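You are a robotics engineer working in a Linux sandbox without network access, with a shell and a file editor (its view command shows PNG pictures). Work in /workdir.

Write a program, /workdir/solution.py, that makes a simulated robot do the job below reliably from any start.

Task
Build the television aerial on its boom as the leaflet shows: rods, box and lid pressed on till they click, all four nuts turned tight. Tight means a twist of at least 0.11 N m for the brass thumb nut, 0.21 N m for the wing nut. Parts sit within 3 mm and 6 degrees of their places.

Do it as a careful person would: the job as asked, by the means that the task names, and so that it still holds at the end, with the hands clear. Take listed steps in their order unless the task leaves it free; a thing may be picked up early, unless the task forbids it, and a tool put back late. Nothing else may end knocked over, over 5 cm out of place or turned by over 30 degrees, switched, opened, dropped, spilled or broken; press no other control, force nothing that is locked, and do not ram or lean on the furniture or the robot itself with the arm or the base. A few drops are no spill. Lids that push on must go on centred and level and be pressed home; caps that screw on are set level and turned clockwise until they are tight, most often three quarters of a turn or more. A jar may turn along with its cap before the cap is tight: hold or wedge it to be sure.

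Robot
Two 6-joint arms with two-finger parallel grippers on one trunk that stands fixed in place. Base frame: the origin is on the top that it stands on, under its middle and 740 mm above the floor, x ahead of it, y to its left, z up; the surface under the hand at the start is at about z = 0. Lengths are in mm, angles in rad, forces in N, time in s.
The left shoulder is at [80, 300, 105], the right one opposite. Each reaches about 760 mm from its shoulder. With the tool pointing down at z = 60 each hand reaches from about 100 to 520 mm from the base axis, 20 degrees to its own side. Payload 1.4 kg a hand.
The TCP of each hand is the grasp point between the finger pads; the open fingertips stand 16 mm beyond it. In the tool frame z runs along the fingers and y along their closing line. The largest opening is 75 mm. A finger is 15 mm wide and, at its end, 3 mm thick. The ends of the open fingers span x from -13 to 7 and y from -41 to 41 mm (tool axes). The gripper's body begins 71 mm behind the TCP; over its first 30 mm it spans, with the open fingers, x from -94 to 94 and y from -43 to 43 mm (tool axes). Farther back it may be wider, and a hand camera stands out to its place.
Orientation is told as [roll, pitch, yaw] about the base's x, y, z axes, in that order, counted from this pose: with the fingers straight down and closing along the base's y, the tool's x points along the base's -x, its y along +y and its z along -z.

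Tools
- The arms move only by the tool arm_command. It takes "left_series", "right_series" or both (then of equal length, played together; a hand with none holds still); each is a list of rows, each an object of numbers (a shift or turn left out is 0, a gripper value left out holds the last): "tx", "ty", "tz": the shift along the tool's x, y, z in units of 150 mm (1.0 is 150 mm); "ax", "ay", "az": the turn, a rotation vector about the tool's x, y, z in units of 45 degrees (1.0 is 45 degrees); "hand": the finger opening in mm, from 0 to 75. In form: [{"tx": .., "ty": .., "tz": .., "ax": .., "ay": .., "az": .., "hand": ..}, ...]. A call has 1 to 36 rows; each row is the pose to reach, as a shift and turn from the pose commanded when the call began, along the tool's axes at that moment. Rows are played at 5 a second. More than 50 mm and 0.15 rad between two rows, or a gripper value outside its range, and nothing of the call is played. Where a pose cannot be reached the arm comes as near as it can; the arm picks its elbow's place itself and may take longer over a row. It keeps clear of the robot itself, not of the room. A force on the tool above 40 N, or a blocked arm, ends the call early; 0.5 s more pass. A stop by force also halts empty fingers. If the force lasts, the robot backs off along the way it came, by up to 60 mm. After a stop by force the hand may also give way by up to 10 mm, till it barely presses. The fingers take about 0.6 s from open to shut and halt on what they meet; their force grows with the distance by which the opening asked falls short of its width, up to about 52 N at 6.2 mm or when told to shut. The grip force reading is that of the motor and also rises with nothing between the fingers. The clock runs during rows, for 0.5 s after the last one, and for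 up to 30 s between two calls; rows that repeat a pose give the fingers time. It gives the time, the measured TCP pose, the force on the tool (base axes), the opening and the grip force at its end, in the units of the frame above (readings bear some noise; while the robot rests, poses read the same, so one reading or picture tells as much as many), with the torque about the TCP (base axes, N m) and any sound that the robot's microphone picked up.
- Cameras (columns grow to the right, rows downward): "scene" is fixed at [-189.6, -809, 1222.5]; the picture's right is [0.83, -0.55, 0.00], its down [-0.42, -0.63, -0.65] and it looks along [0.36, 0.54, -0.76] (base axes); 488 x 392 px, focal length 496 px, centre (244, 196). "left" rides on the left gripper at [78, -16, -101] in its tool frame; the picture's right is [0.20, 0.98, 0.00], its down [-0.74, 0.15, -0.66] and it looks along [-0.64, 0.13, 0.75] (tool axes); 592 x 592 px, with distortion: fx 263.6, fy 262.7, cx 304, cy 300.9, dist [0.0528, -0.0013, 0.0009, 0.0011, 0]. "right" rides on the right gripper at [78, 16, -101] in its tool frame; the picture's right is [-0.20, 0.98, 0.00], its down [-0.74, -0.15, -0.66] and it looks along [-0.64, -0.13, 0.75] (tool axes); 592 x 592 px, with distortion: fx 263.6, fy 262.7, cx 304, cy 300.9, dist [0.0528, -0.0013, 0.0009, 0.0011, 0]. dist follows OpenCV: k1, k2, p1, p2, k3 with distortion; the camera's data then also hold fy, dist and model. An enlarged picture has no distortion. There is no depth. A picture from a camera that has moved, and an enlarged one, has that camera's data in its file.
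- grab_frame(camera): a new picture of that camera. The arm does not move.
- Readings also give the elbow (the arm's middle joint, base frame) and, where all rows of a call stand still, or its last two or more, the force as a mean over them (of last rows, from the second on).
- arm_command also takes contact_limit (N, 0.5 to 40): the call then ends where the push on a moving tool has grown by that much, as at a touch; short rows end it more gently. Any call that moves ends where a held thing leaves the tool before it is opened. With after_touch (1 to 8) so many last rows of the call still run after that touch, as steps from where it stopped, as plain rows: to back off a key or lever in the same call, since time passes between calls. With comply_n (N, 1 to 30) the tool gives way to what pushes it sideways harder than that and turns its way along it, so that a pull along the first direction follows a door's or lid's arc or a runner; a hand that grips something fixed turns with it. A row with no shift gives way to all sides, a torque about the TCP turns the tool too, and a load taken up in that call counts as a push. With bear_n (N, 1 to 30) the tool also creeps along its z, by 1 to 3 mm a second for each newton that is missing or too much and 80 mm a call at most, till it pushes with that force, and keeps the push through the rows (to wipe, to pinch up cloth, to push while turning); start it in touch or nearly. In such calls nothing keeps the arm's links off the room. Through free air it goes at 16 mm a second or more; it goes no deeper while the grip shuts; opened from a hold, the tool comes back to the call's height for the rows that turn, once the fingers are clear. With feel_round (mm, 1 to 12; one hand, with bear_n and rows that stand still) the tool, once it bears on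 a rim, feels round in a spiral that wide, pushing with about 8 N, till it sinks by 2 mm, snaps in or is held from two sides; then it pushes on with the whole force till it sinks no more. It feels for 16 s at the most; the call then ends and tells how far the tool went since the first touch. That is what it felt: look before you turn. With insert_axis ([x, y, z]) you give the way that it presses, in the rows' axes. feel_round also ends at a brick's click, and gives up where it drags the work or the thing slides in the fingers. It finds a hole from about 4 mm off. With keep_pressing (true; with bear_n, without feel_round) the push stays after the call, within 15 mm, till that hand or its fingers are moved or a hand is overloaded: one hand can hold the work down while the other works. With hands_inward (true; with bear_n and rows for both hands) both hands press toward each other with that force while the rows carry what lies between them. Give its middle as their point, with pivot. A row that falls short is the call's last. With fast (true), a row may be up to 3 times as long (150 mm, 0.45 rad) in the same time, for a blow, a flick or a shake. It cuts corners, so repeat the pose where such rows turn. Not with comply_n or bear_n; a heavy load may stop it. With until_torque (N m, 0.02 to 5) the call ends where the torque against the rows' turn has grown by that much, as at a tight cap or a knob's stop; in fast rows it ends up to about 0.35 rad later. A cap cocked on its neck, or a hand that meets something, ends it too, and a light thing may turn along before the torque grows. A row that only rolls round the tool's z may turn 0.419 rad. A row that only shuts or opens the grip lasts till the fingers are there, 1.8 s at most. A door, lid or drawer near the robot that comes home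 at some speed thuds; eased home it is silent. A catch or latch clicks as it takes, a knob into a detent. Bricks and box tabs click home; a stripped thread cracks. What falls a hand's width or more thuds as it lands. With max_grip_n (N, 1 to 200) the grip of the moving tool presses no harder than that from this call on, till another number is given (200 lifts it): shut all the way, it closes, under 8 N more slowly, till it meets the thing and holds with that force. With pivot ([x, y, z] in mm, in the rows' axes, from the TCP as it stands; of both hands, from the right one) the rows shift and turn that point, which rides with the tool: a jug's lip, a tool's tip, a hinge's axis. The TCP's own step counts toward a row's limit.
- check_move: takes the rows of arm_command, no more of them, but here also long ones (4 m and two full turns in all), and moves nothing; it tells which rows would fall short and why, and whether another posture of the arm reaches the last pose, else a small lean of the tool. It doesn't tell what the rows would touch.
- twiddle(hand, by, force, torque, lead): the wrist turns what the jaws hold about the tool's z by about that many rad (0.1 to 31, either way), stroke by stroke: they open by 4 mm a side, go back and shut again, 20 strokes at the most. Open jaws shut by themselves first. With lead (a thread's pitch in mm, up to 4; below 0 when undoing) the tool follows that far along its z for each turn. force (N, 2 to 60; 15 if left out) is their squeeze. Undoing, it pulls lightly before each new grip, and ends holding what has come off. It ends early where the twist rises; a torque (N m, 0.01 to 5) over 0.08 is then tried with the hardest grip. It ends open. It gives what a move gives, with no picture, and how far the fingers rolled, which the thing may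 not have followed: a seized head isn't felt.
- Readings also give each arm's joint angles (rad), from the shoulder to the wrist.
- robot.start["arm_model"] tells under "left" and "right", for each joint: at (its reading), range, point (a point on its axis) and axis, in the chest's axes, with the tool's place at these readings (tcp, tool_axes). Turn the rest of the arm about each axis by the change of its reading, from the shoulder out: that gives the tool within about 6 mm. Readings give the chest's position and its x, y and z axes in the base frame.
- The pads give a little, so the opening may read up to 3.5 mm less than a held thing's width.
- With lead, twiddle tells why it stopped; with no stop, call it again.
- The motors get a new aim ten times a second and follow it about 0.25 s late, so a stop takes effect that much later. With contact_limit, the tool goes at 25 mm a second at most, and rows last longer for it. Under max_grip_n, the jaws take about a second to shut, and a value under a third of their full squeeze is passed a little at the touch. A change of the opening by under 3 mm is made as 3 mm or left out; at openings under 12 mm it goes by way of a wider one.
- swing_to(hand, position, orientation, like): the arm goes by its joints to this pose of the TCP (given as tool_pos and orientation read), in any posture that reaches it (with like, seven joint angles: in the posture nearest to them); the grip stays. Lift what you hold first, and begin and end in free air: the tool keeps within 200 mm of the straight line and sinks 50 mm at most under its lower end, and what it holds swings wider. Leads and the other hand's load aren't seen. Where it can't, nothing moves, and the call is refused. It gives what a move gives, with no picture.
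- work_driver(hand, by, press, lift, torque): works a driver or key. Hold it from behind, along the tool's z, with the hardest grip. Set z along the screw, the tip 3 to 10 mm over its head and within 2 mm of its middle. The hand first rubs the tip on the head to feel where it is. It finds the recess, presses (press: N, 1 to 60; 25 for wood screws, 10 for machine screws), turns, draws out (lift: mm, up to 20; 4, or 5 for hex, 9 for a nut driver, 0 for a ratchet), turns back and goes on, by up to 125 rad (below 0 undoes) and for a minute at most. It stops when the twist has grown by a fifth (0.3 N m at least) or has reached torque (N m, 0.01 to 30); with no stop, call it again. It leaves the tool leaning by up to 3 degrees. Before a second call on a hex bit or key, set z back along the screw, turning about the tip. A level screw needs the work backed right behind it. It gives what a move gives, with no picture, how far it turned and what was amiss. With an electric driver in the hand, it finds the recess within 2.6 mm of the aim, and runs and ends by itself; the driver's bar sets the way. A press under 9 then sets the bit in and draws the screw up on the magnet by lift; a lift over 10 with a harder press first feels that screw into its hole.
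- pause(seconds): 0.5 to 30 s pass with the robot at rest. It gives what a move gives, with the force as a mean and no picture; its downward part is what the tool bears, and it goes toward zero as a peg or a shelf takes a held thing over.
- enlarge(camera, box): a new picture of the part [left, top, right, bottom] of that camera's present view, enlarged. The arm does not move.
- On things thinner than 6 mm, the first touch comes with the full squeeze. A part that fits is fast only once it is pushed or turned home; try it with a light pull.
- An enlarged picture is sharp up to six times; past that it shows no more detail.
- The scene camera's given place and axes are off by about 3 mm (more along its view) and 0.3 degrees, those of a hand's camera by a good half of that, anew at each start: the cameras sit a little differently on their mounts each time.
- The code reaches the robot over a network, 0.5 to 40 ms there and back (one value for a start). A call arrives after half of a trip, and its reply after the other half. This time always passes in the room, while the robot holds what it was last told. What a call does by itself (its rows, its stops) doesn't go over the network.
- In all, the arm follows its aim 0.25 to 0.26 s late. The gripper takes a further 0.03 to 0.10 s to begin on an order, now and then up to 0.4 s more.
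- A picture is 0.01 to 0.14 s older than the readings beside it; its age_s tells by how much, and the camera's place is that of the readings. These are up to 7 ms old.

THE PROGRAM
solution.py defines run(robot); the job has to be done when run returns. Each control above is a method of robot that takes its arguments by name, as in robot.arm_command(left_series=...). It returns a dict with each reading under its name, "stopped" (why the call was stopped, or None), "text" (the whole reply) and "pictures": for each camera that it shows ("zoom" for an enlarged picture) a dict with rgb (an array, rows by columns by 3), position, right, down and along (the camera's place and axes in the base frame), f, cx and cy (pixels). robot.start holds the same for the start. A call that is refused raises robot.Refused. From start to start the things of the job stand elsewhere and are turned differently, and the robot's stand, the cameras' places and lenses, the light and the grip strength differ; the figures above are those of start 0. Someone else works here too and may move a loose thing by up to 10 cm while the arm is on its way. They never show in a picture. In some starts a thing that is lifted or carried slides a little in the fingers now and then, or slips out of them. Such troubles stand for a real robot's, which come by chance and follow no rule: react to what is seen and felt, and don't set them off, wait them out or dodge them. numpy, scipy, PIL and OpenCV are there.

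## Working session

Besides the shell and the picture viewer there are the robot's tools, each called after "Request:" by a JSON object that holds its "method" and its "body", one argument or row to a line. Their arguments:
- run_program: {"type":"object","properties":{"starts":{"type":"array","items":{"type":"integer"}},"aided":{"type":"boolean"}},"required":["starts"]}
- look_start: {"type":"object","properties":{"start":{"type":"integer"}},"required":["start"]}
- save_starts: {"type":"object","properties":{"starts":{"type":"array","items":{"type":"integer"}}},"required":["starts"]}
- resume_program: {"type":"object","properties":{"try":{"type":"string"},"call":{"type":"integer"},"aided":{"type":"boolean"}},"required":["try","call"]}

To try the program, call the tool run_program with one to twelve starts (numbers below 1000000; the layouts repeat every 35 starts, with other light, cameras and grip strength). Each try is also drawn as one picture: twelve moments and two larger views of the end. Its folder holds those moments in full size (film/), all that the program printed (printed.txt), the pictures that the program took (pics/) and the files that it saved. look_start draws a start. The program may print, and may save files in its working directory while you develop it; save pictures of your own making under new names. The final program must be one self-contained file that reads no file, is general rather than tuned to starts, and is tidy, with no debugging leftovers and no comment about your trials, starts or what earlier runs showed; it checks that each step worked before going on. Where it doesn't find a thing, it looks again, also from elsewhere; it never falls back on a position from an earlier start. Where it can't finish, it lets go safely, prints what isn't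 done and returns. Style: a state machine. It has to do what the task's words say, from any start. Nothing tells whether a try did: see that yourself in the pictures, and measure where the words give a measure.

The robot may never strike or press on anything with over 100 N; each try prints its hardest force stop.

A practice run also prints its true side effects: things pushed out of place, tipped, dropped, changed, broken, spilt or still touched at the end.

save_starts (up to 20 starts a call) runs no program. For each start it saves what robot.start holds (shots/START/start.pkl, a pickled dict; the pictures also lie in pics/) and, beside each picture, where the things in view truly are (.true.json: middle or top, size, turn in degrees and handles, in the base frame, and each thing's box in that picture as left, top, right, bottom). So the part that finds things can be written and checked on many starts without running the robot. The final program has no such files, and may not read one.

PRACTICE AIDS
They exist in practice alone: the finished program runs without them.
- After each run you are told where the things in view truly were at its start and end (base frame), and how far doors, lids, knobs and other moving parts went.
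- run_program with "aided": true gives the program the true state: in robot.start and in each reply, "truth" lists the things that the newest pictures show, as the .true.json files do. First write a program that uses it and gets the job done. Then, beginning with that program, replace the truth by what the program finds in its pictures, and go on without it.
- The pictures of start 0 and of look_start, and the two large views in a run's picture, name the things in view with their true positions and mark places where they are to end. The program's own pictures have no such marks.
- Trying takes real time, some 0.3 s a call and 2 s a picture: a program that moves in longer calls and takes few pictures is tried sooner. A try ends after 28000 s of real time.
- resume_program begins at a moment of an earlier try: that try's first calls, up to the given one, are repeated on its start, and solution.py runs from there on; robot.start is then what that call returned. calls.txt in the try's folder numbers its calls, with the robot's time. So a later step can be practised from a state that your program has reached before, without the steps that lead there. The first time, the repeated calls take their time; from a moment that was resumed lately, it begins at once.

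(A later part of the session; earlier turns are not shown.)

View /workdir/v/a.jpg

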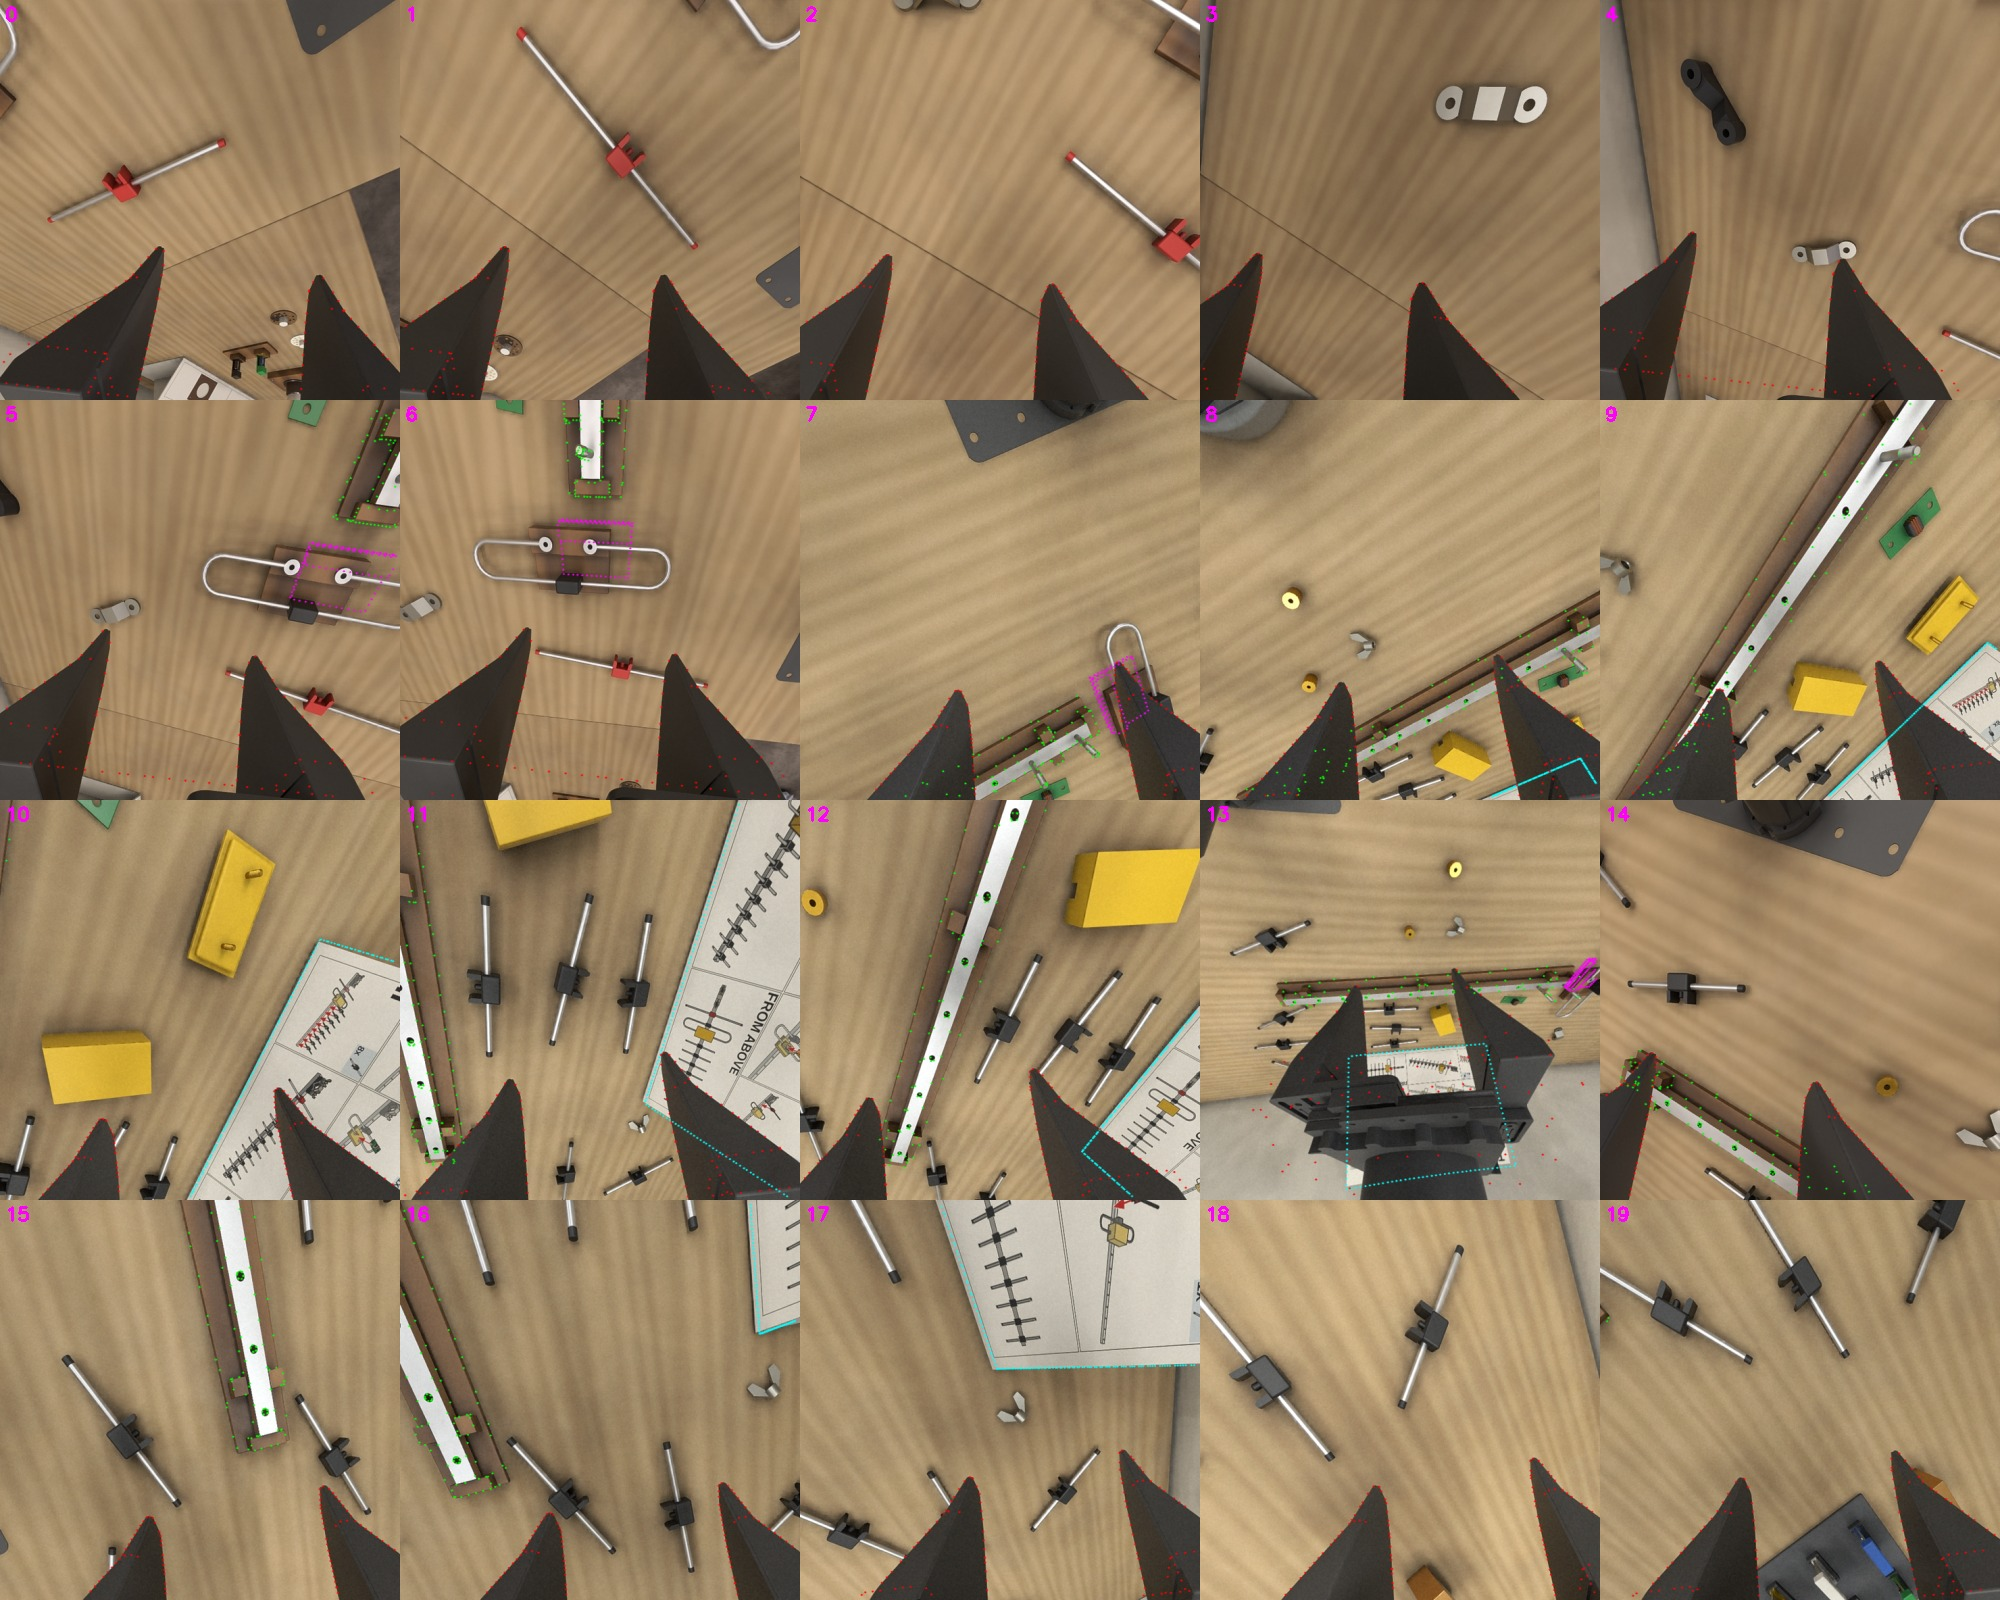

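```bash
cd /workdir && ls -la . src dev && wc -l src/*.py
```

```text
.:
total 104
drwxr-xr-x  9 agent agent  4096 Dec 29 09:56 .
drwxr-xr-x 22 root  root   4096 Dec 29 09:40 ..
drwxr-xr-x  2 agent agent  4096 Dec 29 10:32 dev
drwxr-xr-x  2 agent agent  4096 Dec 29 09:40 pics
drwxr-xr-x 15 agent agent  4096 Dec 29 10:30 runs
drwxr-xr-x 22 agent agent  4096 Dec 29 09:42 shots
-rw-r--r--  1 agent agent 58161 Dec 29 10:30 solution.py
drwxr-xr-x  2 agent agent  4096 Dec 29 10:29 src
drwxr-xr-x  3 agent agent  4096 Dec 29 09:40 start0
-rw-r--r--  1 agent agent   599 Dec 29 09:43 summary.py
drwxr-xr-x  2 agent agent  4096 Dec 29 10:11 v

dev:
total 120
drwxr-xr-x 2 agent agent 4096 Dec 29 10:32 .
drwxr-xr-x 9 agent agent 4096 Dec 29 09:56 ..
-rw-r--r-- 1 agent agent 2012 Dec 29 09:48 base.py
-rw-r--r-- 1 agent agent  308 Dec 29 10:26 build.py
-rw-r--r-- 1 agent agent 1197 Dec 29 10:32 env.py
-rw-r--r-- 1 agent agent 2199 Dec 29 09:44 kin.py
-rw-r--r-- 1 agent agent 2119 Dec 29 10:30 m_survey.py
-rw-r--r-- 1 agent agent  444 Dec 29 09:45 mosaic.py
-rw-r--r-- 1 agent agent 2513 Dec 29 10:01 pfit.py
-rw-r--r-- 1 agent agent 4094 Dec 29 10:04 shapes0.py
-rw-r--r-- 1 agent agent  868 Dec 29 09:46 stats.py
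-rw-r--r-- 1 agent agent  433 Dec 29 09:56 t1.py
-rw-r--r-- 1 agent agent 2973 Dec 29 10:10 t10.py
-rw-r--r-- 1 agent agent  654 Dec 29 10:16 t11.py
-rw-r--r-- 1 agent agent  961 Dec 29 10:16 t12.py
-rw-r--r-- 1 agent agent 1089 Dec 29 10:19 t13.py
-rw-r--r-- 1 agent agent  677 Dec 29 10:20 t14.py
-rw-r--r-- 1 agent agent  687 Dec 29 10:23 t15.py
-rw-r--r-- 1 agent agent  431 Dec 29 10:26 t16.py
-rw-r--r-- 1 agent agent  637 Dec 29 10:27 t17.py
-rw-r--r-- 1 agent agent  282 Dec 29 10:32 t18.py
-rw-r--r-- 1 agent agent 1356 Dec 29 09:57 t2.py
-rw-r--r-- 1 agent agent 1906 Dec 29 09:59 t3.py
-rw-r--r-- 1 agent agent 1721 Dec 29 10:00 t4.py
-rw-r--r-- 1 agent agent 1951 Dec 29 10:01 t5.py
-rw-r--r-- 1 agent agent 1957 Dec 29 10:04 t6.py
-rw-r--r-- 1 agent agent  306 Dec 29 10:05 t7.py
-rw-r--r-- 1 agent agent 1285 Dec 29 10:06 t8.py
-rw-r--r-- 1 agent agent 2121 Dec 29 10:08 t9.py
-rw-r--r-- 1 agent agent  672 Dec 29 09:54 vw.py

src:
total 72
drwxr-xr-x 2 agent agent  4096 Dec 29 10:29 .
drwxr-xr-x 9 agent agent  4096 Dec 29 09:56 ..
-rw-r--r-- 1 agent agent  7302 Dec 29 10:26 a_geom.py
-rw-r--r-- 1 agent agent  6676 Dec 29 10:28 b_shapes.py
-rw-r--r-- 1 agent agent 12131 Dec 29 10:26 c_vision.py
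-rw-r--r-- 1 agent agent 11962 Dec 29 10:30 d_arm.py
-rw-r--r-- 1 agent agent  6209 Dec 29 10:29 e_room.py
-rw-r--r-- 1 agent agent  5609 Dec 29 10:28 f_calib.py
-rw-r--r-- 1 agent agent  6153 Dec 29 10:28 h_cell.py
  206 src/a_geom.py
  144 src/b_shapes.py
  240 src/c_vision.py
  245 src/d_arm.py
  117 src/e_room.py
  111 src/f_calib.py
  125 src/h_cell.py
 1188 total
```

```bash
cd /workdir && cat src/a_geom.py src/b_shapes.py
```

```text
import functools
import itertools
import math
from dataclasses import dataclass, field

import cv2
import numpy as np
from scipy.spatial import ConvexHull
from scipy.spatial.transform import Rotation

# ---------------------------------------------------------------------------
# Rigid motions (4 x 4 matrices, mm and rad)
# ---------------------------------------------------------------------------

X, Y, Z = np.eye(3)
DEG = math.pi / 180
DOWN = np.diag([-1.0, 1.0, -1.0])          # tool axes at orientation [0, 0, 0]


def norm(v):
    return math.sqrt(float(np.dot(v, v)))


def unit(v):
    return np.asarray(v, float) / max(norm(v), 1e-12)


def cross(a, b):
    return np.array([a[1] * b[2] - a[2] * b[1], a[2] * b[0] - a[0] * b[2], a[0] * b[1] - a[1] * b[0]])


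def rot(v):
    """Rotation matrix of a rotation vector."""
    return cv2.Rodrigues(np.array(v, float))[0]


def rotvec(R):
    return Rotation.from_matrix(R).as_rotvec()


def pose(p=(0, 0, 0), R=None):
    T = np.eye(4)
    T[:3, 3] = p
    if R is not None:
        T[:3, :3] = R
    return T


def shift(x, y, z):
    return pose((x, y, z))


def turn(axis, angle):
    return pose(R=rot(np.asarray(axis, float) * angle))


def inv(T):
    return pose(-T[:3, :3].T @ T[:3, 3], T[:3, :3].T)


def carry(T, P):
    return np.asarray(P, float) @ T[:3, :3].T + T[:3, 3]


def nudge(T, d):
    """T shifted by d[:3] and turned by d[3:] about its own origin, along the outer axes."""
    return pose(T[:3, 3] + d[:3], rot(d[3:]) @ T[:3, :3])


def gap(A, B):
    """The nudge that takes A to B."""
    return np.r_[B[:3, 3] - A[:3, 3], rotvec(B[:3, :3] @ A[:3, :3].T)]


def lever(arm):
    """Turns a nudge about one point into the same nudge about the point that lies arm beyond it."""
    M = np.eye(6)
    M[:3, 3:] = np.cross(np.eye(3), arm).T
    return M


def apart(A, B):
    """Distance and angle between two poses."""
    d = gap(A, B)
    return norm(d[:3]), norm(d[3:])


def angle_between(a, b):
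    return math.atan2(norm(cross(a, b)), float(np.dot(a, b)))


def wrap(a):
    return (a + math.pi) % (2 * math.pi) - math.pi


# ---------------------------------------------------------------------------
# Shapes: unions of convex pieces, with the edges that a camera can see
# ---------------------------------------------------------------------------

class Piece:
    """A convex solid.  An edge is a row of: two ends, two face normals, a crease flag."""

    def __init__(self, points, tone, along=None, creases=True):
        points = np.asarray(points, float)
        hull = ConvexHull(points)
        eq = hull.equations
        rows = []
        for i, (tri, beside) in enumerate(zip(hull.simplices, hull.neighbors)):
            for k, j in enumerate(beside):
                bend = eq[i, :3] @ eq[j, :3]
                a, b = points[np.delete(tri, k)]
                if j > i and bend < 0.99999 and (along is None or abs(unit(b - a) @ along) > 0.9):
                    rows.append(np.r_[a, b, eq[i, :3], eq[j, :3], creases and bend < 0.9])
        self.edges, self.tone, self.weight = np.array(rows), tone, 1.0
        self.points, self.triangles = points[hull.vertices], points[hull.simplices]
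        self.planes = np.unique(eq.round(5), axis=0)
        self.centre = (points.min(0) + points.max(0)) / 2
        self.radius = np.linalg.norm(points - self.centre, axis=1).max()


class Hole:
    """The rim of a round hole in a flat face."""

    def __init__(self, centre, normal, radius, weight=1.5):
        rim = circle(centre, normal, radius, 16)
        n = np.tile(unit(normal), (16, 1))
        self.edges, self.tone, self.weight = np.c_[rim, np.roll(rim, 1, 0), n, n, np.ones(16)], "hole", weight
        self.points = None


def circle(centre, normal, radius, n=20):
    normal = unit(normal)
    u = unit(cross(normal, X if abs(normal[0]) < 0.8 else Y))
    a = np.arange(n)[:, None] * 2 * math.pi / n
    return centre + radius * (1 + 3.3 / n ** 2) * (np.cos(a) * u + np.sin(a) * cross(normal, u))


def box(xs, ys, zs, tone, rounding=0.0):
    corners = np.array(list(itertools.product(sorted(xs), sorted(ys), sorted(zs))), float)
    if not rounding:
        return Piece(corners, tone)
    out = np.sign(corners - corners.mean(0))
    ways = [unit(w) for w in itertools.product((0, 1), repeat=3) if any(w)]
    return Piece([c + rounding * s * (1.03 * w - 1) for c, s in zip(corners, out) for w in ways],
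                 tone, creases=False)


def tube(a, b, radius, tone, ends=True, end_radius=None):
    a, b = np.array(a, float), np.array(b, float)
    points = np.r_[circle(a, b - a, radius), circle(b, b - a, end_radius or radius)]
    return Piece(points, tone, None if ends else unit(b - a))


def prism(outline, axis, span, tone):
    """A flat outline, given in the other two axes, drawn out along one axis."""
    return Piece([np.insert(np.array(p, float), axis, s) for p in outline for s in span], tone)


def weighted(weight, item):
    """The item, with its edges counting this much in a fit."""
    item.weight = weight
    return item


class Shape:
    def __init__(self, *items):
        self.pieces = [p for p in items if p.points is not None]
        self.edges = np.vstack([np.c_[p.edges, np.full(len(p.edges), p.weight)] for p in items])
        self.tones = np.concatenate([[p.tone] * len(p.edges) for p in items])
        self.points = np.vstack([p.points for p in self.pieces])
        self.centres = np.array([p.centre for p in self.pieces])
        self.radii = np.array([p.radius for p in self.pieces])
        self.radius = np.linalg.norm(self.points, axis=1).max()

    def hides(self, P, eye, margin=-0.06):
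        """Which of the points P lie behind or inside the shape, seen from the eye."""
        hidden = np.zeros(len(P), bool)
        ray = eye - P
        length = np.einsum("ij,ij->i", ray, ray)
        for piece in self.pieces:
            to = piece.centre - P
            t = np.clip(np.einsum("ij,ij->i", to, ray) / length, 0, 1)
            off = to - t[:, None] * ray
            near = np.flatnonzero(~hidden & (np.einsum("ij,ij->i", off, off) < (piece.radius + 1 + margin) ** 2))
            if len(near):
                height = P[near] @ piece.planes[:, :3].T + piece.planes[:, 3] - margin
                rate = ray[near] @ piece.planes[:, :3].T
                t = -height / np.where(np.abs(rate) < 1e-9, 1e-9, rate)
                enter = np.where(rate <= -1e-9, t, 0).max(1)
                hidden[near] = np.maximum(enter, 0) < np.where(rate > -1e-9, t, 1).min(1)
        return hidden

    def skin(self, spacing):
        """Points spread over the surface, about this far apart."""
        points = [self.points]
        for a, b, c in np.vstack([p.triangles for p in self.pieces]):
            n = 1 + int(1.5 * max(norm(b - a), norm(c - a), norm(c - b)) / spacing)
            points.append([a + (i * (b - a) + j * (c - a)) / n for i in range(n + 1) for j in range(n + 1 - i)])
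        points = np.vstack(points)
        return points[np.unique(np.floor(points / spacing), axis=0, return_index=True)[1]]

    def distance(self, P):
        """A lower bound of each point's distance from the shape (below 0 inside)."""
        return np.min([(P @ p.planes[:, :3].T + p.planes[:, 3]).max(1) for p in self.pieces], axis=0)


# ---------------------------------------------------------------------------
# The gripper, in the tool's frame
# ---------------------------------------------------------------------------

TIP = 15.0                                   # the fingertips, along the tool's z
CAMERA = {"left": pose((77.8, -16.1, -101.4), rot(np.array([-34.36, -27.96, 74.72]) * DEG)),
          "right": pose((77.8, 16.1, -101.4), rot(np.array([-29.5, -36.25, 96.8]) * DEG))}


def finger_pieces(opening):
    pieces = []
    for s in (1, -1):
        def section(z, xs, ys):
            return [(x, s * (opening / 2 + y), z) for x in xs for y in ys]

        pieces += [Piece(section(14.8, (5.5, -5.1), (0, 2.7)) + section(7.3, (6.1,), (0, 4))
                         + section(1.2, (-17.3,), (0,)) + section(-12.1, (5.9, -29.3), (0.8, 7.3)),
                         "black", creases=False),
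                   Piece(section(-11.1, (5.9, -28.6), (0.8, 6.9)) + section(-51.2, (5.7, -64.8), (3.2, 23.9)),
                         "black", creases=False)]
    return pieces


@functools.lru_cache(200)
def fingers(opening):
    """The two fingers, with only the edges that stand out against what lies behind them."""
    shape = Shape(*finger_pieces(opening))
    za, zb = shape.edges[:, 2], shape.edges[:, 5]
    keep = (np.abs(za - zb) > 0.01) | (za > 0)
    shape.edges, shape.tones = shape.edges[keep], shape.tones[keep]
    return shape


@functools.lru_cache(200)
def gripper(opening):
    """All of the hand that its camera can see."""
    half = opening / 2 + 26
    return Shape(*finger_pieces(opening), box((-95, 8), (-half, half), (-74, -63), "black"),
                 box((-90, 8), (-46, 46), (-92, -72), "black"), tube((-44, 0, -90), (-44, 0, -200), 31, "black"),
                 *[box((-68, 7), (s * (opening / 2 + 3), s * half), (-64, -50), "black") for s in (1, -1)])


@functools.lru_cache(200)
def hand_points(opening):
    """Points on the fingers, and on the rest of the hand with its camera and wrist."""
    rest = Shape(*gripper(opening).pieces[4:], tube((-44, 0, -125), (78, 0, -104), 8, "black"),
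                 box((63, 93), (-31, 31), (-116, -86), "black"), box((-120, -10), (-35, 35), (-200, -135), "black"))
    return fingers(opening).skin(4), rest.skin(14)


# ---------------------------------------------------------------------------
# The boom and the parts.  The boom's frame lies on the table under its middle, with y toward the
# clamp studs; each part's frame has the same axes once the part is in its place.
# ---------------------------------------------------------------------------

BOOM_TOP, STUD_TOP = 31.0, 75.0
STUDS = (261.5, 209.5)
REFLECTOR_HOLE, BOX_HOLE = 169.8, 91.0
ROD_HOLES = tuple(39.2 - 42.85 * k for k in range(8))
TERMINALS = (22.0, -22.0)


def boom_items(slender=0.5):
    """The boom in its cradle; the long edges, which tell nothing along the boom, count for less."""
    items = [weighted(slender, box((-7.5, 7.5), (-277.5, 277.5), (16, BOOM_TOP), "metal")),
             weighted(0.6 * slender, box((-23.6, 23.6), (-288, 288), (0, 7.4), "wood"))]
    for s in (1, -1):
        items.append(box((-14.6, 14.6), (s * 277.5, s * 287.3), (6, 25.5), "wood"))
        items += [box((s * 7.8, s * 19.8), (y - 6, y + 6), (6, 27.8), "wood") for y in (235.6, -25.1, -239.2)]
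    for y in STUDS:
        items += [tube((0, y, 30), (0, y, 74), 2.7, "metal", ends=False),
                  tube((0, y, 74), (0, y, STUD_TOP), 2.7, "metal", end_radius=1.7)]
    return items + [Hole((0, y, BOOM_TOP), Z, 2.2, 4) for y in (REFLECTOR_HOLE, BOX_HOLE, *ROD_HOLES)]


def rod_shape(half, tone):
    items = [box((-12, 12), (-8, 8), (0, 16), tone, 1.9), tube((0, 0, 1), (0, 0, -4.9), 2.4, tone, ends=False),
             tube((0, 0, -4.9), (0, 0, -5.9), 2.4, tone, end_radius=1.4)]
    for s in (1, -1):
        items += [prism([(s * 7.8, 0), (s * 12, 0), (s * 12, -11), (s * 9.3, -11), (s * 7.8, -8)], 1, (-8, 8), tone),
                  weighted(0.6, tube((s * 11, 0, 5), (s * (half - 4.5), 0, 5), 3, "metal", ends=False)),
                  tube((s * (half - 4.5), 0, 5), (s * half, 0, 5), 3.1, tone)]
    return Shape(*items)


def block_shape():
    items = []
    for s in (1, -1):
        items += [tube((0, s * 26, 0), (0, s * 26, 22), 10, "black"), Hole((0, s * 26, 22), Z, 3.4),
                  prism([(0, 0), (s * 21, 0), (s * 21, 20), (s * 14, 20), (0, 7)], 0, (-9, 9), "black")]
    return Shape(*items)


def strap_shape():
    items = [prism([(-8, 16), (8, 16), (6.5, 12), (-6.5, 12)], 0, (-9, 9), "steel")]
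    for s in (1, -1):
        items += [tube((0, s * 26, 0), (0, s * 26, 4), 10, "steel"), Hole((0, s * 26, 4), Z, 3.4),
                  prism([(s * 8, 16), (s * 6.5, 12), (s * 17, 0.3), (s * 19, 4)], 0, (-9, 9), "steel")]
    return Shape(*items)


def wing_nut_shape():
    wings = [prism([(s * 4.5, 2.5), (s * 15, 13), (s * 15, 22), (s * 9, 22), (s * 4.7, 11)], 1, (-1.5, 1.5), "steel")
             for s in (1, -1)]
    return Shape(tube((0, 0, 0), (0, 0, 9), 6, "steel"), Hole((0, 0, 0), -Z, 4), Hole((0, 0, 9), Z, 3), *wings)


def thumb_nut_shape():
    return Shape(tube((0, 0, 0), (0, 0, 17), 7, "brass"), Hole((0, 0, 17), Z, 2.05))


def base_shape():
    items = [box((-38.5, 38.5), (-21.5, 21.5), (0, 2), "yellow"), box((-35, 35), (-17.8, 17.8), (0, 8.3), "yellow", 1.5)]
    for x in TERMINALS:
        items += [tube((x, 0, 8), (x, 0, 25), 1.9, "brass", ends=False),
                  tube((x, 0, 25), (x, 0, 26), 1.9, "brass", end_radius=1.1),
                  box((math.copysign(7.8, x), math.copysign(11.8, x)), (-15, 15), (-12, 0), "yellow")]
    return Shape(*items)


def dipole_shape():
    items = [box((-12, 12), (-7, 7), (0, 28), "black", 1.8)]
    for s in (1, -1):
        bend = [(s * (84 + 17.5 * math.sin(a)), 17.5 * (math.cos(a) - 1), 10) for a in np.linspace(0, math.pi, 8)]
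        path = [(s * 11, 0, 10), *bend, (s * 28, -35, 10)]
        items += [weighted(0.6, tube(a, b, 2.5, "metal", ends=False)) for a, b in zip(path, path[1:])]
        items += [tube((s * 22, -35, 8), (s * 22, -35, 12), 7, "metal"), Hole((s * 22, -35, 12), Z, 2.4)]
    return Shape(*items)


def board_shape():
    return Shape(box((-29, 29), (-11, 11), (0, 1.6), "green"), box((-6, 6), (-7.2, 7.2), (0.6, 13), "black", 2.8),
                 *[Hole((x, 0, 1.6), Z, 2.5) for x in TERMINALS])


def lid_shape():
    return Shape(box((-38.5, 38.5), (-21.5, 21.5), (0, 35), "yellow"))


BOOM = Shape(*boom_items())
STEP = Shape(box((-35, 35), (308, 358), (0, 6), "wood"), box((-35, 35), (308, 324), (5, 14), "wood"))
LEAFLET = Shape(prism([(0, 0), (3, 0), (145, 265), (142, 265)], 1, (-212, 212), "white"))
```

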